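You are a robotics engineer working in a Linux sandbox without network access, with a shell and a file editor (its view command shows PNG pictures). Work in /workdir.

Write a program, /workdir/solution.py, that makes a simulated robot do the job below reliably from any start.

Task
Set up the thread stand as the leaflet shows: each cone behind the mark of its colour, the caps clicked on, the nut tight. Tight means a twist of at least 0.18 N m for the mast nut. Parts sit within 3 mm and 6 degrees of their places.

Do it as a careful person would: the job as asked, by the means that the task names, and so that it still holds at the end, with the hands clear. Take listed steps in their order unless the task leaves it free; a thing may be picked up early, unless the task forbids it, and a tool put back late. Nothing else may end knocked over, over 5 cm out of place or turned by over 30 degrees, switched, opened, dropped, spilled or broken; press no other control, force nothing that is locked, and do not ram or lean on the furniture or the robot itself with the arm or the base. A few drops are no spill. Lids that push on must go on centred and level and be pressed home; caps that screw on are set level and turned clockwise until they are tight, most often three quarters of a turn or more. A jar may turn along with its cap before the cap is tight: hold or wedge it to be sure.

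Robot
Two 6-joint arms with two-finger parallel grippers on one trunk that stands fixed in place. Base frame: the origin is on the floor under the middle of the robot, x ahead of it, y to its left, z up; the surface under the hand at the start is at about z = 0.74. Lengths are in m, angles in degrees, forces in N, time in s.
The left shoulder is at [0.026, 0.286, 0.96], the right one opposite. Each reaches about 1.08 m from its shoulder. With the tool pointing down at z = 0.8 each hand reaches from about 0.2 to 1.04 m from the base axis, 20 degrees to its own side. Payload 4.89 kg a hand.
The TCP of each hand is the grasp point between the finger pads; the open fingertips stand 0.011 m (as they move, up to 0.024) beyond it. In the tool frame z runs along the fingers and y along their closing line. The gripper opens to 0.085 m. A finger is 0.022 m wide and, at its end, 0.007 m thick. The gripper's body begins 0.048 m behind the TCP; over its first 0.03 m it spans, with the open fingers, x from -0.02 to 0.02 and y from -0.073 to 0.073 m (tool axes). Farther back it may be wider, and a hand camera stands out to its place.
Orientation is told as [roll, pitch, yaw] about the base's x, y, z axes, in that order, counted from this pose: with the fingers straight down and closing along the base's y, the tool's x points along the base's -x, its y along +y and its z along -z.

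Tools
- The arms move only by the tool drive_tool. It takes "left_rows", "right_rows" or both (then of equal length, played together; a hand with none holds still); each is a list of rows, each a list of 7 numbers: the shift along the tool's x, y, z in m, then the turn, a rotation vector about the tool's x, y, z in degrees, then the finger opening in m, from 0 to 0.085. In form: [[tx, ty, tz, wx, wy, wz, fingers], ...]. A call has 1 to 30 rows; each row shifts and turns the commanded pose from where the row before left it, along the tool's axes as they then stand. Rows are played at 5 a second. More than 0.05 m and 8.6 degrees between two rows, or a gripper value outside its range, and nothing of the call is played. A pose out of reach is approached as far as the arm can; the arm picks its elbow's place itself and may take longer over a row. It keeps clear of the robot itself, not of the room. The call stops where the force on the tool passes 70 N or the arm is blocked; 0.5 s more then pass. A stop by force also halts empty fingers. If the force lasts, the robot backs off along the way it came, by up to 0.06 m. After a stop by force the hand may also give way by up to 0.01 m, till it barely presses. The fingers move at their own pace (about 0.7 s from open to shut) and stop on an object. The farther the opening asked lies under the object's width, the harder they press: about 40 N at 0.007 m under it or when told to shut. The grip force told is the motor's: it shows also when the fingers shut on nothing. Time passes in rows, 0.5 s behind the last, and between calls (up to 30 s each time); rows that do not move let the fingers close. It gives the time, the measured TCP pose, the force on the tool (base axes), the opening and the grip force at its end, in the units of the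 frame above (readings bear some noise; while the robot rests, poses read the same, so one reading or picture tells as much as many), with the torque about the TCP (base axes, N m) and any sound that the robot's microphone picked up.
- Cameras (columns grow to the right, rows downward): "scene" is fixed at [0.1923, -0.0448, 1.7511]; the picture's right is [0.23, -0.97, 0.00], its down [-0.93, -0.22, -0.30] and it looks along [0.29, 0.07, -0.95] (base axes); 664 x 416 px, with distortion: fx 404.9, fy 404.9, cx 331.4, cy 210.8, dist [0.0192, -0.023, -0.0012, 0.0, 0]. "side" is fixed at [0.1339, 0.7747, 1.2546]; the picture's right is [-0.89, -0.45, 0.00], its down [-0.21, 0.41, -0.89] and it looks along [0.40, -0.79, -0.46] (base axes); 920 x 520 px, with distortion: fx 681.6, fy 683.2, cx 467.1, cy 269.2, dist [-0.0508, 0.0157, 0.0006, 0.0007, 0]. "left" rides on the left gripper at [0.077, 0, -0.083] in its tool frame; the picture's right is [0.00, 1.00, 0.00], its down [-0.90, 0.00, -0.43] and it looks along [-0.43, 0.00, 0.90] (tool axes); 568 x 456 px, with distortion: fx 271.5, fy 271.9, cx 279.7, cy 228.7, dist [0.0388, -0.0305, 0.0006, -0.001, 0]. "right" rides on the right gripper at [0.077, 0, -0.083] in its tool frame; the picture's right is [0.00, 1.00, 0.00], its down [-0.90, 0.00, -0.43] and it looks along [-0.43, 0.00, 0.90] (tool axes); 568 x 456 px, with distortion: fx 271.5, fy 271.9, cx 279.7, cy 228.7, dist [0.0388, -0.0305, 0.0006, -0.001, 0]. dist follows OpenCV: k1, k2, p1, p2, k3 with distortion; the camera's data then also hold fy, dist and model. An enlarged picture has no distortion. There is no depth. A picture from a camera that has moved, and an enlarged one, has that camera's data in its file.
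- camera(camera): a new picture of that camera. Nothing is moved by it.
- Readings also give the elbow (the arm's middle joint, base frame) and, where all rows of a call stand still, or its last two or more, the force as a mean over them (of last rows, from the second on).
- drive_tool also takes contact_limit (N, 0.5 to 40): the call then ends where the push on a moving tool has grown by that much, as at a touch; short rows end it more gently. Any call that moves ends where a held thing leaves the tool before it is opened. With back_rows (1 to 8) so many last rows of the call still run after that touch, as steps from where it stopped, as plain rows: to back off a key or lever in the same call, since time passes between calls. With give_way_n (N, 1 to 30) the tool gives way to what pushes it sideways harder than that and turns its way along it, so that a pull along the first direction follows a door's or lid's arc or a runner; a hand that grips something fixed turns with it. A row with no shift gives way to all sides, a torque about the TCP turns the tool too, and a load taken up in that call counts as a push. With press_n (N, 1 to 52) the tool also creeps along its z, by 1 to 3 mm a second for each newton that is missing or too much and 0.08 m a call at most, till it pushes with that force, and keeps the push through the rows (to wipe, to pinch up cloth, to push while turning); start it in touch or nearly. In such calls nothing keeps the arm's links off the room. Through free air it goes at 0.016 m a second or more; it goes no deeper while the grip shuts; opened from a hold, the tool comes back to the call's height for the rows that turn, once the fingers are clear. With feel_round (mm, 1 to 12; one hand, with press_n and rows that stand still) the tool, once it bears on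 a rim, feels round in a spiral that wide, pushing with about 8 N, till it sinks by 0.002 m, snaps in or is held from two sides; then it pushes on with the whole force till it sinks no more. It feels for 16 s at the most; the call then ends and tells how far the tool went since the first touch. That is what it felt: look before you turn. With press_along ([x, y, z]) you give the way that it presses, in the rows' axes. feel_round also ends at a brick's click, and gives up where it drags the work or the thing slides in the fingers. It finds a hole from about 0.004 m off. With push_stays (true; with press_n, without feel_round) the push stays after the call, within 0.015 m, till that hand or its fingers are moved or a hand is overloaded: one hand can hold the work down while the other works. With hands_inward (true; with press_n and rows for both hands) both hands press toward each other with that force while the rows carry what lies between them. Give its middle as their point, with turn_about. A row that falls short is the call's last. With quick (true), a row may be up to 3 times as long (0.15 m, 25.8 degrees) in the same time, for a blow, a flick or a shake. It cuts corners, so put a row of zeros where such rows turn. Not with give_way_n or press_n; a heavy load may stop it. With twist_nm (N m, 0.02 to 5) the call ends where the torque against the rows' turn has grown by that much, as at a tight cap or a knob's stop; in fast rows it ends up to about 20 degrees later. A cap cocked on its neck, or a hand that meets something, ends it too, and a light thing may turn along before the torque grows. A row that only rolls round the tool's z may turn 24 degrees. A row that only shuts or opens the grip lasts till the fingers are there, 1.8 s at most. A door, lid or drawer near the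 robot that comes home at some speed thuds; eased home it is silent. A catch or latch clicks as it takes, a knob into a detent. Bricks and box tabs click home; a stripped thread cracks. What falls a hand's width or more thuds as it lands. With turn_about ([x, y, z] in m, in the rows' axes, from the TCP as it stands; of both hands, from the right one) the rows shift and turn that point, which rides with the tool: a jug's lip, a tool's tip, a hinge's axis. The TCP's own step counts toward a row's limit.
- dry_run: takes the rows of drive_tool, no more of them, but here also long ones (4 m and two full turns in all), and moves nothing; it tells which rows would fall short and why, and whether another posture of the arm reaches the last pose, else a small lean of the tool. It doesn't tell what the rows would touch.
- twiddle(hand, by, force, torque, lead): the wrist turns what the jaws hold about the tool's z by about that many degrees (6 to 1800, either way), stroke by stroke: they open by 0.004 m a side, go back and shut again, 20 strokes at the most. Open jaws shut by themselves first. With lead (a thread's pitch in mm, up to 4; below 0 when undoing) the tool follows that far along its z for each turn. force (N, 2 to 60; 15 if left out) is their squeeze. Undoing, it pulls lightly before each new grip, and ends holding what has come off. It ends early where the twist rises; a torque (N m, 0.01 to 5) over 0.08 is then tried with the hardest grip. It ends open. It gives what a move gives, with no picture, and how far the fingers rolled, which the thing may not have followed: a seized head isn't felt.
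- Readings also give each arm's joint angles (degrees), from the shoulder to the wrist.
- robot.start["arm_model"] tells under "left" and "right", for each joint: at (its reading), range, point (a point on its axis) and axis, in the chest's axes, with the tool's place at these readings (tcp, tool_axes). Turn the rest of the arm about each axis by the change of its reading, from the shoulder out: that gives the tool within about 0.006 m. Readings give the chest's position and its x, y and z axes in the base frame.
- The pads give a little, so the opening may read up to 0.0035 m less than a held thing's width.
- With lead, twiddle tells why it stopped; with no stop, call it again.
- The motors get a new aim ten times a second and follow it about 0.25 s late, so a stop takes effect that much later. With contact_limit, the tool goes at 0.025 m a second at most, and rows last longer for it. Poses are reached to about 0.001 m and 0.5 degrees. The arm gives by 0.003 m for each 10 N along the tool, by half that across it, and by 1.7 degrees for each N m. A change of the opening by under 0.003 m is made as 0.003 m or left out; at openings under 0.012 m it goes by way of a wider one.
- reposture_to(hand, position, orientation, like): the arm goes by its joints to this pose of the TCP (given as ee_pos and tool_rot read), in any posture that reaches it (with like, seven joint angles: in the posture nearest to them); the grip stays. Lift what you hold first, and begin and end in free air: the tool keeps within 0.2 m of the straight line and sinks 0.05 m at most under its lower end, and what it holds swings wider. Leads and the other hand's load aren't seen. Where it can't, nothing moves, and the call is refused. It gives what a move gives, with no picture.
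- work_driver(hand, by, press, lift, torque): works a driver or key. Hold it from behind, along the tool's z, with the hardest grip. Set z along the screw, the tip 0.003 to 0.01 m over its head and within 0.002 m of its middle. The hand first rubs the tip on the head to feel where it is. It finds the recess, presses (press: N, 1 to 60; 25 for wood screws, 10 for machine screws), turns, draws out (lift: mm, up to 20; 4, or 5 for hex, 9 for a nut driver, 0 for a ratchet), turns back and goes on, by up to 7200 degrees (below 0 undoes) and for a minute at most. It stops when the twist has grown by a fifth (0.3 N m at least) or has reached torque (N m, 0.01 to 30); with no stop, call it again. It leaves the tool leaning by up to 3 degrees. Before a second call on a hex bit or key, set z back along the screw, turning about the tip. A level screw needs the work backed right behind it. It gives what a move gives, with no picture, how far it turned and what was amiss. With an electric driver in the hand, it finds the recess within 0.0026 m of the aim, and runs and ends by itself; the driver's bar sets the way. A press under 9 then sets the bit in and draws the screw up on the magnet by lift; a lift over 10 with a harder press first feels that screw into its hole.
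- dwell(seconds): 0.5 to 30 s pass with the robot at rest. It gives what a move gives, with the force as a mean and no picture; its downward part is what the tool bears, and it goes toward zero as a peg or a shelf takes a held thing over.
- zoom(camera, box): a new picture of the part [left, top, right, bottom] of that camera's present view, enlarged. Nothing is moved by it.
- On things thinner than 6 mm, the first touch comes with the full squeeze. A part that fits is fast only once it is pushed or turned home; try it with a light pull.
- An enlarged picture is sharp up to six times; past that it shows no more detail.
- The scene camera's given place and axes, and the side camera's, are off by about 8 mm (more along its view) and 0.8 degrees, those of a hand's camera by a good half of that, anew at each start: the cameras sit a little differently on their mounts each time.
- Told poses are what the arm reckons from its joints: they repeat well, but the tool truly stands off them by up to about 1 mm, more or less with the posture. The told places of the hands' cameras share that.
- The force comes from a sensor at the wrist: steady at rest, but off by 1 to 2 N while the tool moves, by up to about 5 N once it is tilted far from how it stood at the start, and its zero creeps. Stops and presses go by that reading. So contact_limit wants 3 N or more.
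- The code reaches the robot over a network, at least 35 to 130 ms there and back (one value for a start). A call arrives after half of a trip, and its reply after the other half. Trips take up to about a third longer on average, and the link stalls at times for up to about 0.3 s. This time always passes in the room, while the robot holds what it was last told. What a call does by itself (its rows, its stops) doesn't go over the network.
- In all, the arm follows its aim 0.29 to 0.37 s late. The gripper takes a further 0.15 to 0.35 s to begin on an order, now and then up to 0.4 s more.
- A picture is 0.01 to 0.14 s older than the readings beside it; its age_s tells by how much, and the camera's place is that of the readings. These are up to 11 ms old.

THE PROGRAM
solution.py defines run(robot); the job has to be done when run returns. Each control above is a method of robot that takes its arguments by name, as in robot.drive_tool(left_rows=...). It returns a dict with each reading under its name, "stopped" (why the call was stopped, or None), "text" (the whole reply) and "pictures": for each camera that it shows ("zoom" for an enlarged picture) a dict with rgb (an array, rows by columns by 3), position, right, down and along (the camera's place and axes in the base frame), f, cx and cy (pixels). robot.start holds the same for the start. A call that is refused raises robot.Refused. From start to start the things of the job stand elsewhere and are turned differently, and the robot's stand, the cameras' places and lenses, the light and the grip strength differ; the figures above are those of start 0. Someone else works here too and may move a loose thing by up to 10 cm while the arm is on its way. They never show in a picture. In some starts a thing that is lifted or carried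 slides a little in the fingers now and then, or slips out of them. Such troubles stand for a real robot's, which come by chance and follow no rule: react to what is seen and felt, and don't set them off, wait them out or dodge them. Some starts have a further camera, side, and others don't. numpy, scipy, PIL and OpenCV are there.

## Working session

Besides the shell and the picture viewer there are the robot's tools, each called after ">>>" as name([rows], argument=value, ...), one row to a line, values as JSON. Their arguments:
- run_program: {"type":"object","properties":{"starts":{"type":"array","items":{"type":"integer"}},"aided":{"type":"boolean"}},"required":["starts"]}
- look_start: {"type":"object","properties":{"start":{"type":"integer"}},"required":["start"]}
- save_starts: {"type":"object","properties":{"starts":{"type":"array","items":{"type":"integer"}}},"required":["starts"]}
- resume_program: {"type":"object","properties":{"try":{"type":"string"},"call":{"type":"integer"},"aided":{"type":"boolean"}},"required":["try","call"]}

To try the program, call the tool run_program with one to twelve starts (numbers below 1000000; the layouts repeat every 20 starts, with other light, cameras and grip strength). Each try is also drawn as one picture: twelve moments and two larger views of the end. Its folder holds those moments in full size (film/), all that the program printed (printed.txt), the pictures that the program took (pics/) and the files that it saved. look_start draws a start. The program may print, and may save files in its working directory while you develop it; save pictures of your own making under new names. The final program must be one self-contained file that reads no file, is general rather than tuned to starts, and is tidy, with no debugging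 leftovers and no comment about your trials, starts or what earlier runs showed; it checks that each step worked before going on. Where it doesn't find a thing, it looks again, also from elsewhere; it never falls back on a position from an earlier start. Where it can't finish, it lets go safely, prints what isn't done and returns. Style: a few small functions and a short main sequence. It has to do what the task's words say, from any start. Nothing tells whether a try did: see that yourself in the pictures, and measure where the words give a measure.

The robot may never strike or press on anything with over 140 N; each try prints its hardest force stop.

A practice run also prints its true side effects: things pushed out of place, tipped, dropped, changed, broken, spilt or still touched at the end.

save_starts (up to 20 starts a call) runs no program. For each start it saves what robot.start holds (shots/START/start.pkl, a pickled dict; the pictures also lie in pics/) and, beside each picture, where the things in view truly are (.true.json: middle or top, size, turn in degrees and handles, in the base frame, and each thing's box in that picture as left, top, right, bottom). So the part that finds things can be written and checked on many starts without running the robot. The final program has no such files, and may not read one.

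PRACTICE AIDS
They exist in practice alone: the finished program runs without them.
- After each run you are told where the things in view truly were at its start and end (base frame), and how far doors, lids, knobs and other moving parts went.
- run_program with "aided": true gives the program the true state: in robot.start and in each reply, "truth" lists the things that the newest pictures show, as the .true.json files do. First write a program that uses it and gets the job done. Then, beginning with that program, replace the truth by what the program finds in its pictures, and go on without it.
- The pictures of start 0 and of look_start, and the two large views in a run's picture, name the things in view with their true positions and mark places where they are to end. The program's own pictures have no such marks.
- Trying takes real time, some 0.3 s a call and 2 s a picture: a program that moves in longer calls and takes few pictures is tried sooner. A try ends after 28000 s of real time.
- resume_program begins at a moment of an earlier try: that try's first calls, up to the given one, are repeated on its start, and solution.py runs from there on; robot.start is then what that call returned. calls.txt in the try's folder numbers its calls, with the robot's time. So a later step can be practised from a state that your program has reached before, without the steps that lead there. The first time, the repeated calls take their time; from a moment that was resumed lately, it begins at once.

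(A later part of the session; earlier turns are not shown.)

View /workdir/runs/046_start192/film.png

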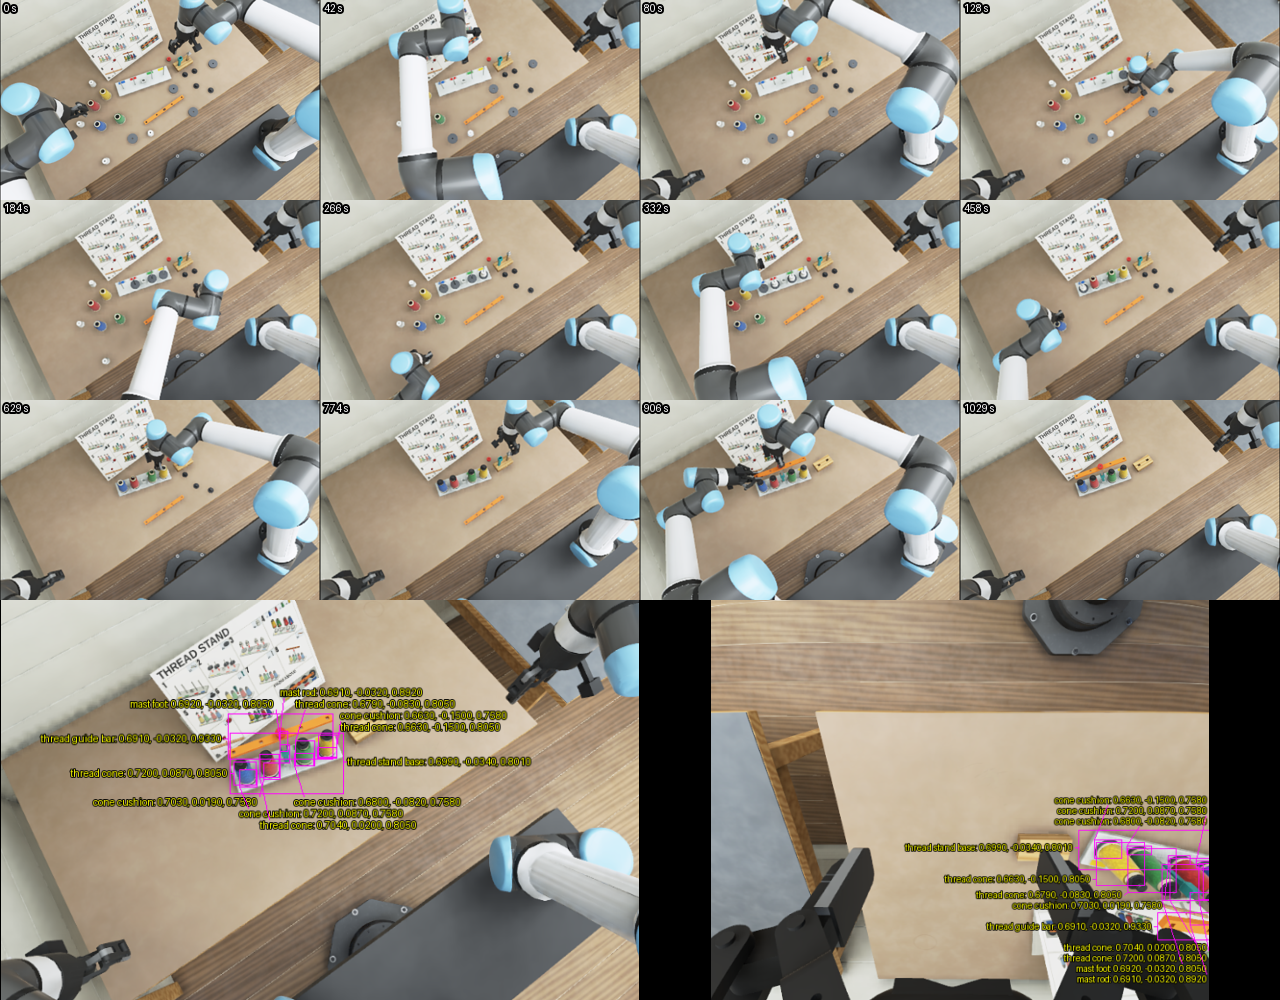

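```bash
cd /workdir; cat dev/a_geom.py dev/b_parts.py dev/c_vision.py
```

```text
"""Sets up the thread stand: cushions, holders, cones and caps on the pins, then mast foot, rod, guide bar and nut.

The hand cameras survey the table and are calibrated on the stand. Each part is found by its colour, measured by its
edges, gripped, measured again in the fingers, led onto its mate by touch and then looked at in its place. After a
setback the table is searched again, and a part that has tumbled is stood up before it is fitted.
"""
import contextlib
import itertools
from collections import namedtuple
from functools import cached_property, lru_cache
from typing import NamedTuple

import cv2
import numpy as np
from scipy.optimize import least_squares
from scipy.spatial.transform import Rotation

MM = 0.001
UP = np.array([0.0, 0.0, 1.0])


# ---------------------------------------------------------------- frames

def frame(position=(0, 0, 0), turn=(0, 0, 0)):
    """4x4 pose from a position and a rotation vector in degrees."""
    pose = np.eye(4)
    pose[:3, :3] = Rotation.from_rotvec(turn, degrees=True).as_matrix()
    pose[:3, 3] = position
    return pose


def inv(pose):
    return np.linalg.inv(pose)


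def carry(pose, points):
    return np.asarray(points, float) @ pose[:3, :3].T + pose[:3, 3]


def unit(vectors):
    return vectors / np.maximum(np.linalg.norm(vectors, axis=-1, keepdims=True), 1e-12)


def turn_of(pose):
    return Rotation.from_matrix(pose[:3, :3]).as_rotvec(degrees=True)


def heading(pose, axis=0):
    return np.degrees(np.arctan2(pose[1, axis], pose[0, axis]))


def tilt(pose):
    return np.degrees(np.arccos(np.clip(pose[2, 2], -1, 1)))


def upright(pose):
    return tilt(pose) < 8


def wrap(angle, period=360):
    return (angle + period / 2) % period - period / 2


def apart(a, b):
    """Level distance of two poses."""
    return np.linalg.norm(a[:2, 3] - b[:2, 3])


def angle_between(a, b):
    return np.linalg.norm(turn_of(inv(a) @ b))


def shifted(pose, shift):
    return frame(shift) @ pose


def raised(pose, height):
    return shifted(pose, UP * height)


def turned(pose, turn):
    """The pose turned on the spot, about base axes."""
    return shifted(frame(turn=turn) @ shifted(pose, -pose[:3, 3]), pose[:3, 3])


# ---------------------------------------------------------------- shapes (given in mm, kept in m)

def circle(x, y, radius, z, count=36):
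    """Points of a level circle, with their tangents."""
    a = np.arange(count) * 2 * np.pi / count
    return np.c_[x + radius * np.cos(a), y + radius * np.sin(a), z + 0 * a, -np.sin(a), np.cos(a), 0 * a]


def line(a, b):
    """Points of a straight edge, with their tangents."""
    a, b = np.array(a, float), np.array(b, float)
    count = int(np.clip(np.linalg.norm(b - a) / (2 * MM), 4, 20))
    steps = np.arange(1, count + 1) / (count + 1)
    return np.c_[a + np.outer(steps, b - a), np.tile(unit(b - a), (count, 1))]


class Round:
    """An upright cylinder or cone frustum."""

    def __init__(self, low_radius, top_radius, low, top, x=0, y=0):
        self.r0, self.r1, self.z0, self.z1, self.x, self.y = MM * np.array([low_radius, top_radius, low, top, x, y])

    def corners(self):
        return self.rims()[:, :3]

    def rims(self):
        ends = {(self.r0, self.z0), (self.r1, self.z1)}
        return np.vstack([circle(self.x, self.y, r, z, int(np.clip(r / MM * 4, 16, 48))) for r, z in ends])

    def edges(self, eye):
        if self.z1 - self.z0 < 4 * MM:
            return self.rims()
        slope = (self.r1 - self.r0) / (self.z1 - self.z0)
        dx, dy = eye[0] - self.x, eye[1] - self.y
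        cos = (self.r0 + slope * (eye[2] - self.z0)) / max(np.hypot(dx, dy), 1e-9)
        flanks = np.arctan2(dy, dx) + np.arccos(cos) * np.array([-1, 1]) if abs(cos) < 1 else []
        ends = (self.r0, self.z0), (self.r1, self.z1)
        sides = [line(*[(self.x + r * np.cos(a), self.y + r * np.sin(a), z) for r, z in ends]) for a in flanks]
        return np.vstack([self.rims()] + sides)

    def distance(self, p):
        radius = np.interp(p[..., 2], [self.z0, self.z1], [self.r0, self.r1])
        return outside(np.hypot(p[..., 0] - self.x, p[..., 1] - self.y) - radius,
                       np.maximum(self.z0 - p[..., 2], p[..., 2] - self.z1))


class Box:
    """An upright box; with no height, a rectangle."""

    def __init__(self, length, width, low, top, x=0, y=0):
        self.middle = MM * np.array([x, y, (low + top) / 2])
        self.half = MM * np.array([length, width, top - low]) / 2

    def corners(self):
        return self.middle + self.half * np.array(list(itertools.product((-1, 1), repeat=3)))

    def edges(self, eye):
        c = self.corners()
        pairs = {(i, i | bit) for i in range(8) for bit in (1, 2, 4) if not i & bit}
        return np.vstack([line(c[i], c[j]) for i, j in sorted(pairs) if self.half[2] > 0 or not (i | j) & 1])

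    def distance(self, p):
        return outside(*np.moveaxis(np.abs(p - self.middle) - self.half, -1, 0))


class Stroke:
    """A single straight edge."""

    def __init__(self, start, end):
        self.points = line(MM * np.array(start), MM * np.array(end))

    def edges(self, eye):
        return self.points


def outside(*overshoots):
    """Signed distance from how far a point lies beyond each pair of faces."""
    beyond = np.array(overshoots)
    return np.linalg.norm(np.maximum(beyond, 0), axis=0) + np.minimum(beyond.max(axis=0), 0)


def ring(radius, z, x=0, y=0):
    return Round(radius, radius, z, z, x, y)


def corners(solids):
    return np.vstack([solid.corners() for solid in solids])


def distance(solids, pose, points):
    local = carry(inv(pose), points)
    return np.min([solid.distance(local) for solid in solids] + [np.ones(local.shape[:-1])], axis=0)


def skin(solids):
    """Points all over the solids' surfaces."""
    points = [corners(solids)]
    for solid in solids:
        spans = zip(solid.corners().min(0), solid.corners().max(0))
        axes = [np.linspace(a, b, int((b - a) / (5 * MM)) + 2) for a, b in spans]
        grid = np.stack(np.meshgrid(*axes), -1).reshape(-1, 3)
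        points.append(grid[np.abs(solid.distance(grid) + 2 * MM) < 2.5 * MM])
    return np.vstack(points)


def hidden(points, eye, solids, pose):
    """Which points the solids hide from the eye."""
    steps = np.r_[0.6, 1.2, 2, 3, 4.5, np.arange(6, 40, 3), np.arange(40, 260, 5)] * MM
    steps = np.minimum(steps, np.linalg.norm(eye - points, axis=1, keepdims=True) - 0.03)
    sight = points[:, None] + unit(eye - points)[:, None] * steps[..., None]
    return (distance(solids, pose, sight) < -0.15 * MM).any(axis=1)


# ---------------------------------------------------------------- the parts, the stand and the gripper

class Kind(NamedTuple):
    name: str
    colour: str
    solids: list  # the body, standing on the origin
    lines: list  # holes and prints that show as edges
    period: float = 0  # the turn that maps it onto itself; 0 if it is round
    width: float = 0  # across the grip
    tips: float = 0  # height of the fingertips on it
    squeeze: float = 0  # how far the opening lies under the width
    lying: float = 0  # its tilt when it lies on its side; 0 if it is flat and both its faces are alike
    waist: float = 0  # height of the grip on it when it has tumbled
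    blank: list = ()  # those of its solids that lack its colour


TABLE_GUESS = 0.74
SLAB_TOP, SOCKET_TOP, PIN_TOP = 14, 35, 122
PIN_X, PIN_Y, MARK_Y = (-122, -52, 52, 122), 8, -32
THREAD_COLOURS = ("yellow", "green", "red", "blue")

SLAB = Box(320, 88, 0, SLAB_TOP)
PINS = [Round(3, 3, SLAB_TOP, PIN_TOP - 0.9, x, PIN_Y) for x in PIN_X]
PIN_TOPS = [ring(2.1, PIN_TOP, x, PIN_Y) for x in PIN_X]
MARKS = [Box(39.4, 14.5, SLAB_TOP, SLAB_TOP, x, MARK_Y) for x in PIN_X]
TUBE_ENDS = [Round(26.5, 26.5, 0, 5), Round(15.1, 15.1, 78.5, 85)]
ROD_SHANK, SHANK_END = [Box(13.8, 9.8, 0, 89)], [Box(13.6, 9.6, 0, 0)] * 4

STAND = Kind("stand", "white", PINS + [Box(23.8, 19.9, SLAB_TOP, SOCKET_TOP, 0, PIN_Y)],
             MARKS + PIN_TOPS + [Box(14.7, 10.7, SOCKET_TOP, SOCKET_TOP, 0, PIN_Y)], period=360)
CUSHION = Kind("cushion", "dark", [Round(27, 27, 0, 8.4), Round(27, 26.4, 8.4, 9)], [ring(4.6, 9), ring(3.5, 7.9)],
               width=54, tips=2, squeeze=10, waist=6)
HOLDER = Kind("holder", "white", [Round(17.4, 15.2, 0, 22.5), Round(13, 13, 22.5, 35.2), Round(13, 12.3, 35.2, 36)],
              [ring(4.3, 36), ring(3.3, 35), ring(4.3, 0)], width=26, tips=24, squeeze=9, lying=95.6, waist=15)
CONES = {colour: Kind(colour + " cone", colour, TUBE_ENDS + [Round(26.4, 18.5, 5, 78.5)], [ring(10.5, 85)],
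                      width=42.5, tips=53, squeeze=7.5, lying=96.2, waist=48, blank=TUBE_ENDS)
         for colour in THREAD_COLOURS}
CAP = Kind("cap", "dark",
           [Round(17, 17, 0, 2), Round(17, 16.4, 2, 2.6), Round(9, 9, 2.6, 17.1), Round(9, 8.2, 17.1, 17.9)],
           [ring(9, 14.4), ring(3.5, 0)], width=18, tips=4.5, squeeze=18, lying=118, waist=1.3)
FOOT = Kind("mast foot", "teal", [Box(13.8, 9.8, 0, 75), Box(21.8, 17.8, 75, 101.8)],
            SHANK_END + [Box(14.8, 10.8, 101.5, 101.5)], period=180, width=18, tips=82, squeeze=18, lying=87, waist=48)
ROD = Kind("mast rod", "grey",
           ROD_SHANK + [Box(21.8, 17.8, 89, 93.8), Box(13.8, 9.8, 93.8, 102.8), Round(2.9, 2.9, 102.8, 115.2)],
           SHANK_END + [ring(2.1, 116)],
           period=180, width=18, tips=80, squeeze=18, lying=87.5, waist=48, blank=ROD_SHANK)
BAR = Kind("guide bar", "orange", [Box(267.6, 19.8, 0, 10)],
           [Box(14.9, 10.9, 10, 10)] + [Box(8.1, 8.1, 10, 10, x) for x in PIN_X],
           period=180, width=20, tips=1.5, squeeze=20, waist=6)
NUT = Kind("nut", "red",
           [Round(8.4, 9, 0, 0.6), Round(9, 9, 0.6, 4), Round(12.5, 13.1, 4, 4.6), Round(13.1, 13.1, 4.6, 14.5)],
           [ring(12.6, 15), ring(4.2, 15), ring(3.3, 14.1), ring(4.1, 0), ring(3.2, 0.9)],
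           width=26, tips=4.5, squeeze=7, lying=90, waist=9)

# What the parts go onto or into, each with its top at the origin.
PIN_END = Kind("pin", "", [Round(3, 3, SLAB_TOP - PIN_TOP, -0.9)], [ring(2.1, 0)])
SOCKET = Kind("socket", "", [Box(23.8, 19.9, -21, 0)], [Box(14.7, 10.7, 0, 0)], period=180)
FOOT_HEAD = Kind("foot's head", "", [Box(21.8, 17.8, -27, -0.2)], [Box(14.8, 10.8, -0.5, -0.5)], period=180)
SPIGOT = Kind("spigot", "", [Box(21.8, 17.8, -14, -9.2), Box(13.8, 9.8, -9.2, -0.2), Round(2.9, 2.9, -0.2, 12.2)],
              [ring(2.1, 13)], period=180)
STUD = Kind("stud", "", [Round(2.9, 2.9, -13, -0.8), Box(267.6, 19.8, -22, -12)],
            [ring(2.1, 0), Box(14.9, 10.9, -12, -12)], period=180)

RACK = Kind("rack", "wood", [Box(110, 56, 0, 24)], [], period=180)
RACK_FLOOR, RACK_HOLE = 4, 30
LEAFLET = [Box(60, 420, 0, 297, 30), Box(60, 420, 30, 230, 90), Box(55, 420, 60, 160, 147)]
LEAFLET_LEAN, LEAFLET_FRINGE = frame(turn=(0, 30, 0)), [Box(24, 460, -5, 315)]

PAD_EDGES = np.array([((-11, 42.7, -22), (-11, 42.7, 4)), ((-8, 43.15, 11), (8, 43.15, 11)),
                      ((11, 44, 6.8), (11, 48.5, 6.8)), ((11, 44.5, -27.1), (11, 49, -27.1)),
                      ((11, 44.05, -23), (11, 44.05, 5)), ((11, 50.3, -23), (11, 50.3, 3))])
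OPEN_PADS = Kind("pads", "dark", [], [Stroke(*edge * (1, side, 1)) for side in (-1, 1) for edge in PAD_EDGES])
FINGER_LINKS = (22, 7, 38, 0, 3.5), (22, 7, 45, 6, 10), (28, 32, 60, 42, 16)
HAND_BODY = [Round(40, 40, -200, -95), Round(62, 62, -320, -190), Box(70, 30, -130, -86, 65),
             Box(24, 36, -125, -79, -46)]
PALM, WRIST = 47 * MM, 242 * MM
WRIST_JOINT = skin([Round(60, 60, -60, 60)])


def fingertip(opening):
    """How far the fingertips stand beyond the TCP: they swing on a 57 mm link."""
    return np.sqrt(0.05715 ** 2 - (opening / 2 - 0.0051) ** 2) - 0.0322


def gripper(opening):
    """The gripper's solids in the tool frame."""
    tip, half = fingertip(opening) / MM, opening / 2 / MM
    fingers = [Box(length, width, tip - back, tip - front, 0, side * (half + offset)) for side in (-1, 1)
               for length, width, back, front, offset in FINGER_LINKS]
    return fingers + [Box(39, 2 * max(half + 32, 67), -100, tip - 58)] + HAND_BODY


@lru_cache
def gripper_skin(opening):
    return skin(gripper(opening))


def middle(kind):
    return (corners(kind.solids).min(0) + corners(kind.solids).max(0)) / 2


def hub(kind, pose):
    """The pose moved to the part's middle."""
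    return pose @ frame(middle(kind))


def lowest(kind, pose):
    return carry(pose, corners(kind.solids))[:, 2].min()


def stood(kind, pose, floor):
    """The pose at the height where the part touches the level `floor`."""
    return raised(pose, floor - lowest(kind, pose))


# ---------------------------------------------------------------- pictures

class View:
    """A picture of the camera that sits at `mount` on the tool; `blockers` are (solids, pose) pairs in its way."""

    def __init__(self, picture, tool, mount, mount_error=np.eye(4), blockers=()):
        self.rgb = picture["rgb"]
        self.size = np.array(self.rgb.shape[1::-1])
        self.focal = np.array([picture["f"], picture.get("fy", picture["f"])])
        self.centre = np.array([picture["cx"], picture["cy"]]) - 0.5
        self.dist = np.array(picture.get("dist", np.zeros(5)), float)
        self.told = frame(carry(tool, mount))
        axes = np.array([picture["right"], picture["down"], picture["along"]]).T
        self.told[:3, :3] = Rotation.from_matrix(axes).as_matrix()
        self.pose = self.told @ mount_error
        self.tool, self.blockers = tool, list(blockers)

    @property
    def eye(self):
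        return self.pose[:3, 3]

    def pixels(self, in_camera):
        depth = np.maximum(in_camera[..., 2], 0.005)
        x, y = in_camera[..., 0] / depth, in_camera[..., 1] / depth
        r = np.minimum(x * x + y * y, 2.2)
        k1, k2, p1, p2, _ = self.dist
        scale = 1 + k1 * r + k2 * r * r + 2 * p1 * y + 2 * p2 * x
        return np.stack([x * scale + p2 * r, y * scale + p1 * r], -1) * self.focal + self.centre

    def project(self, points):
        return self.pixels(carry(inv(self.pose), points))

    def hit(self, pixels, z):
        """Where the pixels' rays meet the level plane at z."""
        flat = (np.reshape(pixels, (-1, 1, 2)) - self.centre) / self.focal
        flat = cv2.undistortPoints(flat, np.eye(3), self.dist)[:, 0]
        rays = np.c_[flat, np.ones(len(flat))] @ self.pose[:3, :3].T
        return self.eye + rays * (z - self.eye[2]) / np.minimum(rays[:, 2:], -1e-3)

    def inside(self, pixels, margin=0):
        return ((pixels >= margin) & (pixels <= self.size - 1 - margin)).all(-1)

    def silhouette(self, solids, pose, blank=()):
        mask = np.zeros(self.rgb.shape[:2], np.uint8)
        shapes = [(carry(inv(self.pose) @ pose, solid.corners()), solid not in blank) for solid in solids]
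        for points, filled in sorted(shapes, key=lambda shape: -np.linalg.norm(shape[0].mean(0))):
            if points[:, 2].min() > 0.02:
                cv2.fillConvexPoly(mask, cv2.convexHull(np.int32(self.pixels(points) * 8)), int(filled), shift=3)
< truncated lines 362-499 >
...     if score > least and view.shows(kind, pose):
            found.append((score, pose))
    return found


def attitudes(kind, along):
    """For each tilt at which a dropped part may rest, its turns about its middle; `along` is a likely heading."""
    for lean in (0, kind.lying - 20, kind.lying, kind.lying + 18, 180) if kind.lying else (0, 16, 90):
        swings = range(0, 360, 15 if kind.period or lean % 180 else 360)
        yield [frame(turn=UP * (along + swing)) @ frame(turn=(0, lean, 0)) @ frame(-middle(kind), UP * spin)
               for swing in swings for spin in ((0, 90) if kind.period else (0,))]


def overlay(view, kind, pose, blob, within):
    """(overlap, pose): the pose moved on its level until the part's patch lies on the blob."""
    height = hub(kind, pose)[2, 3]
    spot, miss = view.hit(blob.mean(0), height)[0], hub(kind, pose)[:3, 3]
    for _ in range(3):
        pose = shifted(pose, spot - miss)
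        patch = view.patch(kind, pose) & within
        area, *sums = map(cv2.moments(patch, True).get, ("m00", "m10", "m01"))
        miss = view.hit(np.array(sums) / area, height)[0] if area else spot
    common = patch[blob[:, 1], blob[:, 0]].sum()
    return common / (len(blob) + area - common), pose


def distinct(finds, count):
    """The best few (score, pose) pairs that are turned well apart."""
    kept = []
    for score, pose in sorted(finds, key=lambda found: -found[0]):
        if all(angle_between(pose, other) > 60 for _, other in kept):
            kept.append((score, pose))
    return kept[:count]


def spot_tumbled(view, kind, floor_at, known):
    """For each patch of the part's colour that the known things don't explain, the likeliest (overlap, pose) pairs."""
    covered = sum(view.silhouette(*thing) for thing in known)
    within = view.clear & (cv2.dilate(covered, np.ones((3, 3), np.uint8)) == 0)
    for blob in view.blobs(kind.colour, 30, within):
        floor = floor_at(view.hit(blob.mean(0), TABLE_GUESS + 0.02)[0])
        spots = view.hit(blob, floor + 0.01)
        place = frame([*spots.mean(0)[:2], floor])
        borne = floor > TABLE_GUESS + SLAB_TOP * MM / 2 or on_table(view, place, 0.3)
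        if in_work_area(place) and borne and 0.2 < size_ratio(view, kind, place, blob) < 6:
            groups = [[overlay(view, kind, stood(kind, pose, floor), blob, within) for pose in poses]
                      for poses in attitudes(kind, long_axis(spots))]
            likely = sorted((found for group in groups for found in distinct(group, 4)), key=lambda found: -found[0])
            score, pose = likely[0]
            if score > 0.45 and view.shows(kind, pose) and within[view.patch(kind, pose) > 0].mean() > 0.5:
                yield [found for found in likely if found[0] > 0.6 * score]


def on_table(view, pose, least):
    """Whether bare table shows on that share of a circle round the place."""
    return view.sample(view.colours["table"], circle(*pose[:2, 3], 0.05, TABLE_GUESS)[:, :3])[0].mean() > least


def in_work_area(pose):
    return 0.2 < pose[0, 3] < 1.0 and abs(pose[1, 3]) < 0.68


def slab_points(xs, ys):
    return MM * np.array([(x, y, SLAB_TOP) for x in xs for y in ys])


SLAB_RIMS = ([slab_points([x], range(-32, 33, 8)) for x in (-152, 152)] +
             [slab_points(range(-140, 141, 20), [y]) for y in (-36, 36)])


def stand_gone(view, stand):
    """Whether bare table shows where a rim of the slab should be."""
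    samples = [view.sample(view.colours["table"], carry(stand, rim)) for rim in SLAB_RIMS]
    return any(bare.sum() > max(4, 0.6 * seen.sum()) for bare, seen in samples)


def stand_probes(colours=("mark",) * 4):
    prints = [(colour, slab_points(x + np.arange(-16, 17, 8), MARK_Y + np.array([-4, 0, 4])), 0.15)
              for colour, x in zip(colours, PIN_X)]
    gaps = slab_points([x + d for x in PIN_X for d in (-25, 25)] + [0], MARK_Y + np.array([-4, 4]))
    bare = slab_points([-154, -87, -20, 20, 87, 154], [-18, 36])
    return prints + [("white", gaps, 0.25), ("white", bare, 0.15)]


def stand_hunches(view, floor):
    """The poses of the stand that any two patches of the marks' colours suggest."""
    blobs = [blob for colour in THREAD_COLOURS for blob in view.blobs(colour, 20)]
    spots = [view.hit(blob, floor + SLAB_TOP * MM) for blob in blobs]
    marks = [points.mean(0) for points in spots if 0.005 < np.linalg.norm(points.std(0)) < 0.018]
    for (a, b), (xa, xb) in itertools.product(itertools.permutations(marks, 2), itertools.combinations(PIN_X, 2)):
        if abs(np.linalg.norm(b - a) - (xb - xa) * MM) < 0.014:
            pose = frame([*(a + b)[:2] / 2, floor], UP * np.degrees(np.arctan2(*(b - a)[1::-1])))
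            yield pose @ frame([-(xa + xb) / 2 * MM, -MARK_Y * MM, 0])


def spot_stand_near(view, stand):
    """(score, pose) of the empty stand in a view that may be off by a few centimetres."""
    near = [pose for pose in stand_hunches(view, stand[2, 3])
            if apart(pose, stand) < 0.035 and angle_between(pose, stand) < 12]
    return best_of([view], stand_probes(), [stand] + near, 0.009, 2)


def spot_stand(views, floor):
    """(score, pose) of the empty stand that suits the views best; its white slab tells which way it faces."""
    hunches = [(view, list(stand_hunches(view, floor))) for view in views]
    stands = [best_of([view], stand_probes(), poses, 0.009, 2)[1] for view, poses in hunches if poses]
    scores = [np.mean(sorted(spot_stand_near(view, stand)[0] for view in views)[-3:]) for stand in stands]
    return max(zip(scores, stands), key=lambda found: found[0], default=(0, None))


def spot_moved_stand(view, stand, colours):
    """(score, pose) of the stand within 12 cm of where it stood."""
    shifts = np.array([frame([x * MM, y * MM, 0]) for x in range(-120, 121, 12) for y in range(-120, 121, 8)])
    poses = stand @ shifts[:, None] @ np.array([frame(turn=UP * yaw) for yaw in range(-36, 37, 4)])
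    probes = stand_probes(colours) + [("table", rim, -0.5) for rim in SLAB_RIMS]
    return best_of([view], probes, poses.reshape(-1, 4, 4), 0.009, 2)


def mark_colours(views, stand):
    """The colour of the mark before each pin."""
    marks = [carry(stand, slab_points(x + np.arange(-14, 15, 4), [MARK_Y])) for x in PIN_X]
    votes = [[sum(view.sample(view.colours[colour], mark)[0].sum() for view in views) for colour in THREAD_COLOURS]
             for mark in marks]
    order = max(itertools.permutations(range(4)), key=lambda order: sum(votes[i][c] for i, c in enumerate(order)))
    return [THREAD_COLOURS[c] for c in order]


def spot_leaflet(views, floor):
    """(score, pose) of the big white sheet that leans behind the parts."""
    def on_leaflet(ys, zs):
        return carry(LEAFLET_LEAN, [(0, y, z) for y in ys for z in zs])

    half, across, up = LEAFLET[0].half[1], np.linspace(-0.2, 0.2, 15), np.linspace(0.01, 0.2, 7)
    within = np.vstack([on_leaflet(across, [0.006, 0.012, 0.1, 0.19]), on_leaflet([0.008 - half, half - 0.008], up)])
    beside = np.vstack([[(-0.012, y, 0) for y in across], on_leaflet([-0.012 - half, half + 0.012], up)])
    probes = [("white", within, 1), ("white", beside, -1)]
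    poses = [frame([x, y, floor], UP * yaw) for x in np.arange(0.5, 1.0, 0.02)
             for y in np.arange(-0.4, 0.41, 0.04) for yaw in range(-40, 41, 8)]
    return best_of(views, probes, poses, 0.03, 6)


# ---------------------------------------------------------------- measuring things by their edges

def visible_edges(view, kind, pose, others):
    """The part's edge points and tangents (in its own frame) that the view should show."""
    edges = np.vstack([shape.edges(carry(inv(pose), view.eye)) for shape in kind.solids + kind.lines])
    edges = edges[view.inside(view.project(carry(pose, edges[:, :3])), 4)]
    for solids, place in [(kind.solids, pose), *view.blockers, *others] if kind.solids else []:
        edges = edges[~hidden(carry(pose, edges[:, :3]), view.eye, solids, place)]
    return edges


def edge_pixels(view, edges, pose):
    """Where the edge points fall in the picture, their normals there, and how many pixels a millimetre spans."""
    points = carry(pose, edges[:, :3])
    pixels = view.project(points)
    normals = unit(view.project(points + 1e-4 * edges[:, 3:] @ pose[:3, :3].T) - pixels)[:, ::-1] * (-1, 1)
    return pixels, normals, MM * view.focal[0] / np.linalg.norm(points.mean(0) - view.eye)


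def contrast(view, pixels, normals, blur):
    """How sharply the picture changes along the normals, at the given blur."""
    image = cv2.GaussianBlur(np.sqrt(np.float32(view.rgb) + 4), (0, 0), blur)
    ahead, behind = (cv2.remap(image, np.float32(pixels + side * blur / 2 * normals), None, cv2.INTER_LINEAR,
                               borderMode=cv2.BORDER_REPLICATE) for side in (1, -1))
    return np.linalg.norm(ahead - behind, axis=2)


def match_edges(view, edges, pose, reach):
    """Pairs edge points with the picture's edges within `reach` mm: points, pixels, normals and reach in pixels."""
    pixels, normals, scale = edge_pixels(view, edges, pose)
    reach = max(2.0, reach * scale)
    steps = np.linspace(-1.1, 1.1, 23) * reach
    slope = contrast(view, pixels + normals * steps[:, None, None], normals, np.clip(reach / 8, 0.9, 3))
    before, here, after = slope[:-2], slope[1:-1], slope[2:]
    peaks = (here >= before) & (here > after) & (here > 0.09)
    merit = np.sqrt(here) * np.exp(-(steps[1:-1, None] / reach) ** 2) * peaks
    best = merit.argmax(0), np.arange(len(pixels))
    bend = np.minimum(before[best] - 2 * here[best] + after[best], -1e-6)
    offsets = steps[1 + best[0]] + 0.1 * reach * (before[best] - after[best]) / (2 * bend)
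    found = merit[best] > 0
    return edges[found, :3], (pixels + normals * offsets[:, None])[found], normals[found], reach


def weights(view, kind, pose, pixels, normals):
    """Edges within the part's outline or in glare count little: they may not show."""
    u, v = np.clip(np.int32(pixels + normals * np.array([-5, 5])[:, None, None]), 0, view.size - 1).T
    inner = view.silhouette(kind.solids, pose)[v, u].all(1)
    return np.where(inner | (view.rgb[v, u] > 240).all((1, 2)), 0.2, 1)


def slopes(measure, change):
    return np.stack([(measure(change + step) - measure(change)) / 0.01 for step in np.eye(6) * 0.01], -1)


def rough_change(view, edges, pose_at, change, scatter, blur):
    """Of the change of pose and others scattered round it, the one that lays the edges on the most contrast."""
    pixels, normals, scale = edge_pixels(view, edges, pose_at(change))
    trials = np.vstack([np.zeros(6), scatter])
    moves = np.moveaxis(slopes(lambda at: view.project(carry(pose_at(at), edges[:, :3])), change) @ trials.T, -1, 0)
    merit = np.sqrt(contrast(view, pixels + moves, normals, max(blur * scale, 1))).mean(1)
    return change + trials[np.argmax(merit * (1 - 0.004 * ((change + trials) ** 2).sum(1)))]


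def fine_change(view, matches, pose_at, change):
    """The change of pose that best draws matched edges together, and by how much of the reach each still misses."""
    points, pixels, normals, reach = matches

    def misses(at):
        return ((view.project(carry(pose_at(at), points)) - pixels) * normals).sum(1) / reach

    slope = slopes(misses, change)
    for _ in range(4):
        miss = misses(change)
        weighted = slope.T * (600 / len(miss) / (1 + (3 * miss) ** 2) ** 2)
        change = change - np.linalg.solve(weighted @ slope + np.eye(6), weighted @ miss + change)
    return change, misses(change)


def fit(view, kind, guess, spread, others=(), pivot=None):
    """The part's pose by its edges, and the share of them that match.

    `spread` is the doubt in the guess (mm, degrees) along and about the axes of the frame `pivot`, or else its own."""
    pivot = guess if pivot is None else pivot
    on_pivot = inv(pivot) @ guess

    def pose_at(change):
        return pivot @ frame(change[:3] * spread[:3] * MM, change[3:] * spread[3:]) @ on_pivot

    change, draw = np.zeros(6), np.random.default_rng(0)
    for width, blur in ((1.2, 0.7), (0.4, 0.4)):
        edges = visible_edges(view, kind, pose_at(change), others)
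        if len(edges) < 16:
            return guess, 0
        change = rough_change(view, edges, pose_at, change, draw.normal(0, width, (900, 6)), blur)
    edges = visible_edges(view, kind, pose_at(change), others)
    for reach in (1.6, 1.2, 0.8, 0.5, 0.4):
        matches = match_edges(view, edges, pose_at(change), reach) if len(edges) else [[]]
        if len(matches[0]) < 12:
            return guess, 0
        change, misses = fine_change(view, matches, pose_at, change)
    pose = pose_at(change)
    matched = weights(view, kind, pose, *matches[1:3])[np.abs(misses) < 0.7]
    return pose, matched.sum() / weights(view, kind, pose, *edge_pixels(view, edges, pose)[:2]).sum()


def solve_mount(views, stands, pads):
    """The camera's mount error and the stand's pose that explain where each view alone put the stand and the pads."""
    on_pins = MM * np.array([(x, PIN_Y, z) for x in PIN_X for z in (SLAB_TOP, 90)])
    on_stand = np.vstack([slab_points(PIN_X, [MARK_Y]), on_pins])
    on_pads = corners([Box(22, 90, -20, 5)])[:8 if pads else 0]
    seen = [view.project(np.vstack([carry(stand, on_stand), carry(pad, on_pads)]))
            for view, stand, pad in zip(views, stands, pads or stands)]
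    start = frame([*stands[0][:2, 3], TABLE_GUESS], UP * heading(stands[0]))
    doubt = np.array([5, 5, 5, 0.6, 0.6, 0.6, 30, 30, 0.25, 10])

    def unpack(x):
        return frame(x[:3] * MM, x[3:6]), start @ frame(x[6:9] * MM, UP * x[9])

    def misses(x):
        error, stand = unpack(x)
        points = [carry(inv(view.told @ error), np.vstack([carry(stand, on_stand), carry(view.tool, on_pads)]))
                  for view in views]
        return np.concatenate([(view.pixels(here) - pixels)[view.inside(pixels)].ravel()
                               for view, here, pixels in zip(views, points, seen)])

    return unpack(least_squares(lambda x: np.r_[misses(x), x / doubt], np.zeros(10), loss="soft_l1", f_scale=0.5).x)


def calibration(views, stands):
    """Mount error, stand and the share of its edges that match, from views of it with the fingers wide open."""
    stands = [fit(view, STAND, stand, (3, 3, 5, 0.8, 0.8, 1))[0] for view, stand in zip(views, stands)]
    pads = None
    for _ in range(3):
        error, stand = solve_mount(views, stands, pads)
        for view in views:
            view.pose = view.told @ error
        stands = [fit(view, STAND, stand, (1, 1, 1, 0.3, 0.3, 0.4))[0] for view in views]
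        pads = [fit(view, OPEN_PADS, view.tool, (1, 1, 1, 0.2, 0.2, 0.2))[0] for view in views]
    error, stand = solve_mount(views, stands, pads)
    for view in views:
        view.pose = view.told @ error
    return error, stand, np.median([fit(view, STAND, stand, (0.1, 0.1, 0.1, 0.02, 0.02, 0.05))[1] for view in views])
```

```bash
cd /workdir; cat dev/f_job.py | sed -n 1,330p
```

```text
# ---------------------------------------------------------------- taking parts up and putting them down

Grip = namedtuple("Grip", "yaw lean opening near tool room cost")
MARGIN, TIGHT = 6 * MM, 280
LEANS, LEAN_RANGE = (0, 20, -20, 55, -40), (-42, 57)


class Hemmed(Setback):
    """A neighbour stands in the hand's way."""

    def __init__(self, neighbour):
        super().__init__(f"a {neighbour.kind.name} is in the way")
        self.neighbour = neighbour


def hang(kind):
    """How far the underside of a part that is held the usual way lies below the TCP."""
    return kind.tips * MM + fingertip(kind.width * MM)


def endwise(held):
    """Whether the jaws hold the part by its two ends."""
    return abs(held[1, 2]) > 0.7


def upright_lean(held):
    """The hand's lean at which the held part is upright."""
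    return 180 if endwise(held) else np.degrees(np.arctan2(held[0, 2], -held[2, 2]))


def awkward(kind, held):
    """Whether a part that is held so needs a new grip before it can be fitted."""
    return abs(upright_lean(held)) > 15 or held[2, 3] < hang(kind) - 6 * MM


def standable(held):
    """Whether the wrist can turn the held part upright, or near enough for it to settle."""
    return LEAN_RANGE[0] - 22 < upright_lean(held) < LEAN_RANGE[1] + 22


def resting_lean(kind, held):
    """The hand's lean at which the held part would rest on the table: upright if it may be, else on its side."""
    if standable(held):
        return upright_lean(held)
    leans = [0] if endwise(held) else wrap(upright_lean(held) + np.array([-1, 1]) * kind.lying)
    return min(leans, key=lambda lean: abs(lean - np.mean(LEAN_RANGE)))


def grip_yaws(kind, pose, liked=0):
    """The hand's yaws at which the jaws close squarely on the part."""
    if kind.period:
        yaws = heading(pose, int(abs(pose[2, 1]) < 0.7)) + np.array([-90, 90])
    elif 8 < tilt(pose) < 172:
        yaws = heading(pose, 2) + np.arange(0, 360, 90 if kind in (HOLDER, CAP) else 180)
    else:
        yaws = liked + np.arange(0, 360, 15)
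    return [yaw for yaw in wrap(yaws) if abs(yaw) < MOST_YAW]


def tool_on(kind, pose, yaw, lean):
    """The tool's pose that grips the part, with the fingertips clear of the table and of the part's own flange."""
    tip = fingertip(kind.width * MM)
    pad = kind.tips + 5 if upright(pose) else kind.waist
    floor = pose[2, 3] + kind.tips * MM if upright(pose) else lowest(kind, pose) + 2 * MM
    spot = middle(kind) if endwise(inv(tool_pose(UP, yaw)) @ pose) else UP * pad * MM
    tool = tool_pose(carry(pose, spot), yaw, lean) @ frame([4 * MM * np.sign(lean), 0, 5 * MM - tip])
    return raised(tool, max(floor - carry(tool, [[-0.011, 0, tip], [0.011, 0, tip]])[:, 2].min(), 0))


def drawn_back(kind, pose, tool):
    """The tool drawn back along the fingers until the part lies in full view before them."""
    return tool @ frame(UP * (carry(inv(tool) @ pose, corners(kind.solids))[:, 2].min() - 0.04))


def grip_options(arm, bench, kind, pose):
    """Each grip on the part, with the room that it takes and a cost for the further grips that it would need."""
    leans = LEANS[:3] if bench.in_order(pose) else LEANS
    for yaw, lean in itertools.product(grip_yaws(kind, pose, yaw_of(arm.pose)), leans):
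        tool = tool_on(kind, pose, yaw, lean)
        held, near = inv(tool) @ pose, drawn_back(kind, pose, tool)
        width = kind.width * MM if upright(pose) else np.ptp(carry(held, corners(kind.solids))[:, 1])
        opening, rest = round(width + 2 * MARGIN, 3), resting_lean(kind, held)
        passes = int(awkward(kind, held)) + int(not standable(held))
        tries = sum(apart(tool, other) < 0.015 and angle_between(other, tool) < 25 for other in bench.grips)
        shortfall = abs(rest - np.clip(rest, *LEAN_RANGE))
        cost = 130 * passes + 250 * tries + 3 * shortfall + 0.3 * abs(lean) + 0.1 * abs(yaw)
        room = np.vstack([arm.bulk(tool, opening), arm.bulk(near, opening), carry(tool, gripper_skin(kind.width * MM))])
        if arm.overreach(tool)[0] < 0.03:
            yield Grip(yaw, lean, opening, near, tool, room, cost)


def choose_grip(arm, bench, part, kind, pose):
    """The grip within reach that has the most room and needs the fewest further grips."""
    grips = list(grip_options(arm, bench, kind, pose))
    rooms = [grip.room for grip in grips]
    crowding, touching = (bench.crowding(rooms, part, room=room) if grips else [] for room in (ELBOW_ROOM, 1.5 * MM))
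    options = sorted(zip(crowding, np.sqrt(touching), grips), key=lambda one: one[0] + TIGHT * one[1] + one[2].cost)
    for crowd, touch, grip in options:
        if arm.reaches(*route(arm, bench, grip.near), grip.tool):
            if crowd > TIGHT:
                blame_neighbour(bench, part, grip, crowd)
            if crowd < 3 * TIGHT or touch < 4:
                return grip
    raise Setback(f"the {arm.name} hand can't get at the {kind.name}")


def blame_neighbour(bench, part, grip, crowd):
    """Raises Hemmed if there is a loose part that takes much of the grip's room."""
    movable = [other for other in bench.loose if other is not part and other.kind not in (RACK, BAR)]
    gains = [crowd - bench.crowding([grip.room], part, other)[0] for other in movable]
    if max(gains, default=0) > TIGHT / 2:
        raise Hemmed(movable[np.argmax(gains)])


def route(arm, bench, goal):
    """The way up over everything, across before the leaflet with the fingers down, and down to the goal."""
    plumb = [tool_pose(pose[:3, 3], yaw_of(pose)) for pose in (arm.pose, goal)]
    height = max(bench.top() + 0.02 + max(map(arm.hang, (arm.pose, *plumb, goal))), 0.93)
    start, *across, end = (raised(pose, max(height - pose[2, 3], 0)) for pose in (arm.pose, *plumb, goal))
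    fronts = [shifted(pose, -bench.leaflet[:3, 0] * max((inv(bench.leaflet) @ pose)[0, 3], 0)) for pose in across]
    return [*map(arm.pulled_in, (start, *(fronts if apart(start, end) > 0.08 else []), end)), goal]


def travel(arm, bench, goal):
    arm.move(*route(arm, bench, arm.pulled_in(goal)))


def candidates(bench, kind):
    return [part for part in bench.loose if part.kind is kind or part.kind is RACK and kind in (FOOT, ROD)]


def stances(bench, view, part):
    """How a part may stand or lie, given the find: the mast's parts stand in the rack."""
    if part.kind is RACK:
        return [part.pose @ frame([side * RACK_HOLE * MM, 0, RACK_FLOOR * MM]) for side in (-1, 1)]
    strays = [pose for likely in bench.strays(view) for _, pose in likely] if part.kind is bench.stray else []
    return [part.pose] + [pose for pose in strays if apart(hub(part.kind, pose), centre(part)) < 0.025]


def measure(arm, bench, part, kind, guesses, doubt):
    """The poses that the part may have by an enlarged picture, the likeliest first."""
    view = arm.zoom(np.vstack([carry(pose, corners(kind.solids)) for pose in guesses]))
    others, lean = ([(RACK.solids, part.pose)], 0.3) if part.kind is RACK else ([], 0.1)

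    def fitted(pose):
        if upright(pose):
            spreads = [(slack, slack, 0.7, lean, lean, slack if kind.period else 0.01) for slack in (doubt, doubt / 3)]
            return max((fit(view, kind, pose, spread, others) for spread in spreads), key=lambda found: found[1])
        for slack in (doubt, 1.5):
            spread = slack, slack, 1, slack / 2, slack / 2, slack
            pose, share = fit(view, kind, pose, spread, pivot=frame(hub(kind, pose)[:3, 3]))
        return pose, share - 0.03

    finds = distinct([fitted(pose)[::-1] for pose in guesses], 5)
    if finds[0][0] < 0.5:
        bench.forget(part)
        raise Setback(f"no {kind.name} where it seemed to be")
    return [pose for share, pose in finds if share > finds[0][0] - 0.2]


def centred(kind, held):
    """A part's pose in the tool frame once the jaws have centred it and lined it up with them."""
    if endwise(held):
        return frame(hub(kind, held)[:3, 3] * (1, 0, 1), (-90 * np.sign(held[1, 2]), 0, 0)) @ frame(-middle(kind))
    spin = 90 if kind.period and abs(held[1, 0]) > 0.7 else 0
    return frame(held[:3, 3] * (1, 0, 1), (0, -upright_lean(held), 0)) @ DOWN @ frame(turn=UP * spin)


def inspect(arm, bench, known, kind):
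    """Looks down on the part and gives it as it is now, with its likely poses."""
    arm.opening, bench.stray = WIDE_OPEN, bench.stray if bench.in_order(known.pose) else kind
    above = [*centre(known)[:2, 3], max(0.93, bench.top() + 0.05)]
    travel(arm, bench, tool_pose(above, min(grip_yaws(kind, known.pose), key=abs)))
    view = arm.look()
    bench.observe(view)
    seen = [other for other in bench.loose if other.kind is known.kind and apart(centre(other), centre(known)) < 0.05]
    if not seen:
        raise Setback(f"the {kind.name} has been moved")
    part = max(seen, key=lambda other: other.score - other.doubt - 5 * apart(centre(other), centre(known)))
    poses = measure(arm, bench, part, kind, stances(bench, view, part), 5)
    return part if part.kind is RACK else bench.pin_down(part._replace(pose=poses[0]), part, known), poses


def topple(arm, bench, part):
    """Takes a flat part that stands on its edge, leans it toward the side with more room and lets it lie down."""
    foot, thickness = frame([*centre(part)[:2, 3], bench.table]), 2 * middle(part.kind)[2]
    height = part.kind.width * MM + fingertip(thickness) - 0.007
    tool = foot @ tool_pose(UP * height, wrap(heading(part.pose, 2) + 90, 180))
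    leanings = [raised(foot @ frame(turn=angle * tool[:3, 0]) @ inv(foot) @ tool, 0.012) for angle in (-42, 42)]
    crowding = bench.crowding([arm.bulk(leaning, thickness) for leaning in leanings], part)
    leaning = leanings[np.argmin(crowding + [10000 * max(arm.overreach(leaning)[0], 0) for leaning in leanings])]
    arm.opening = thickness + 2 * MARGIN
    travel(arm, bench, raised(tool, 0.025))
    if arm.reaches(tool, leaning) and not arm.feel_to(tool, 5):
        arm.fingers(0)
        arm.move(raised(tool, 0.012))
        arm.feel_to(leaning, 6)
        arm.lower(0.012, 4)
        arm.fingers(thickness + 0.004)
        arm.move(arm.pose @ frame(UP * -0.04))
        arm.move(tool_pose(arm.pose[:3, 3] + UP * 0.03, yaw_of(tool)))
    bench.forget(part)
    raise Setback(f"the {part.kind.name} stood on its edge")


def approach(arm, bench, part, kind, poses):
    """Brings the open fingers before the part; gives the grip and the part's pose as seen from there."""
    for _ in range(3):
        if not kind.lying and 60 < tilt(poses[0]) < 120:
            topple(arm, bench, bench.pin_down(part._replace(pose=poses[0]), part))
        grip = choose_grip(arm, bench, part, kind, poses[0])
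        arm.opening = grip.opening
        arm.move(*route(arm, bench, grip.near))
        planned, poses = poses[0], measure(arm, bench, part, kind, poses, 2)
        if planned[:3, 2] @ poses[0][:3, 2] > 0.9:
            return grip, poses[0]
    raise Setback(f"it is not clear how the {kind.name} lies")


def pick(arm, bench, part, kind):
    """Looks at the part from above, then from near, and grips it."""
    part, poses = inspect(arm, bench, part, kind)
    grip, pose = approach(arm, bench, part, kind, poses)
    swing = min(wrap(np.array(grip_yaws(kind, pose, grip.yaw)) - grip.yaw, 180), key=abs)
    tool = tool_on(kind, pose, grip.yaw + swing, grip.lean)
    bench.grips.append(tool)
    arm.move(drawn_back(kind, pose, tool) @ frame(UP * 0.01))
    if arm.feel_to(tool, 5):
        raise Setback(f"the fingers met something on the way to the {kind.name}")
    arm.fingers((kind.width - kind.squeeze) * MM)
    if not (kind.width - min(kind.squeeze - 1.5, 9)) * MM < arm.gap < grip.opening - 1.5 * MARGIN:
        arm.fingers(grip.opening)
        raise Setback(f"the fingers missed the {kind.name}")
    if part.kind is not RACK:
        bench.forget(part)
    arm.kind, arm.held = kind, centred(kind, inv(arm.pose) @ pose)


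def sight_held(arm):
    """Measures how the part sits in the fingers, as it may have slid, and tells whether it was seen well."""
    kind, guess = arm.kind, arm.pose @ arm.held
    view = arm.zoom(carry(guess, np.clip(corners(kind.solids), -0.065, (0.065, 0.065, 1))))
    squash = np.diag([1, (arm.gap / MM + 0.5) / CUSHION.width if kind is CUSHION else 1, 1, 1])
    pads, best = arm.pose @ frame(UP * (fingertip(arm.gap) - 8 * MM)), 0
    for spread in ((0.5, 0.3, 0.6, 0.3, 0.6, 0.3), (2, 0.3, 3, 0.5, 4, 0.3), (4, 0.5, 6, 1, 10, 0.3)):
        pose, share = fit(view, kind, guess @ squash, spread, pivot=pads)
        if share > best + 0.08:
            arm.held, best = inv(arm.pose) @ pose @ inv(squash), share
    return best > 0.45


def let_go(arm, bench):
    width, arm.kind, arm.held = max(arm.kind.width * MM, arm.gap), None, None
    arm.fingers(width + 2 * MARGIN)
    arm.rise(max(bench.top(), arm.pose[2, 3] - 0.01) + 0.06)


def landing(arm, place, yaw):
    """The tool's pose that stands the held part on the place, or lays it there if the wrist can't turn it upright."""
    tool = tool_pose(place, yaw, np.clip(resting_lean(arm.kind, arm.held), *LEAN_RANGE))
    part, tips = tool @ arm.held, carry(tool, [[x, 0, fingertip(arm.gap)] for x in (-0.011, 0.011)])
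    return shifted(tool, place - [*hub(arm.kind, part)[:2, 3], min(lowest(arm.kind, part), *tips[:, 2])])


def choose_place(arm, bench, users):
    """The roomiest (place, yaw) for the held part that the arms `users` reach."""
    options = list(itertools.product(bench.free_places(users), (-105, -90, -75, 75, 90, 105)))
    tools = [landing(arm, *option) for option in options]
    load = carry(arm.held, skin(arm.kind.solids))
    costs = bench.crowding([np.vstack([arm.bulk(tool, WIDE_OPEN), carry(tool, load)]) for tool in tools])
    strain = np.array([max(arm.overreach(raised(tool, rise))[0] for rise in (0, 0.2)) for tool in tools])
    for i in np.argsort(costs + 2 * np.arange(len(costs)) + 10000 * np.maximum(strain + 0.06, 0)):
        if arm.reaches(*route(arm, bench, raised(tools[i], 0.05)), tools[i]):
            return options[i]
    raise Setback(f"there is no place for the {arm.kind.name}")


def put_down(arm, bench, users):
    """Sets the held part down for the arms `users` to take again; a place where that fails is given up."""
    place, yaw = choose_place(arm, bench, users)
    all_places, bench.places = bench.places, bench.places[np.linalg.norm(bench.places - place, axis=1) > 0.05]
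    bench.fitter, bench.misses = None, 0
    arm.rise(arm.pose[2, 3] + 0.03)
    arm.move(*route(arm, bench, raised(landing(arm, place, yaw), 0.05)))
    seen = sight_held(arm)
    tool = landing(arm, place, yaw)
    arm.move(raised(tool, 0.025))
    arm.feel_to(raised(tool, -0.007), 4)
    if seen and arm.pose[2, 3] > tool[2, 3] + 0.006:
        raise Setback(f"something lies under the {arm.kind.name}")
    bench.places = all_places
    bench.loose.append(Part(arm.kind, settled(arm.kind, arm.pose @ arm.held, bench.table), 1.5, 1.5))
    let_go(arm, bench)


def settled(kind, pose, floor):
    """How a part comes to rest that is let go on the table."""
    return frame([*pose[:2, 3], floor], UP * heading(pose)) if tilt(pose) < 30 else stood(kind, pose, floor)


# ---------------------------------------------------------------- fitting parts

# seat: the part's place in the stand's frame; mate: what it goes onto or into; entry: how far above the seat the two
# first meet.
Step = namedtuple("Step", "number kind seat mate entry")
NUT_LEAD, NUT_TWIST, STROKE_YAW, MAST_PLAY = 1 * MM, 0.25, 112, 9


def steps(colours):
    """The leaflet's steps in their order."""
    layers = [([CUSHION] * 4, 14), ([HOLDER] * 4, 23), ([CONES[colour] for colour in colours], 23), ([CAP] * 4, 109)]
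    on_pins = [(kind, x, z, PIN_END, PIN_TOP) for kinds, z in layers for kind, x in zip(kinds, PIN_X)]
    mast = [(FOOT, 0, 14, SOCKET, SOCKET_TOP), (ROD, 0, 94, FOOT_HEAD, 116),
            (BAR, 0, 188, SPIGOT, 197), (NUT, 0, 198, STUD, 210)]
    return [Step(number, kind, frame(MM * np.array([x, PIN_Y, z])), mate, (mate_top - z) * MM)
            for number, (kind, x, z, mate, mate_top) in enumerate(on_pins + mast)]


def tool_for(arm, seat, yaw):
    """The tool's pose that puts the held part upright on the seat."""
    spin = heading(seat) + 180 * round(wrap(yaw - heading(seat)) / 180) if arm.kind.period else yaw
    return frame(seat[:3, 3], UP * spin) @ inv(arm.held)


def free_way(arm, step):
    """How far down its mate the part can be led before the pin would reach the palm."""
    return min(step.entry, arm.held[2, 3] + PALM - 0.004)
```

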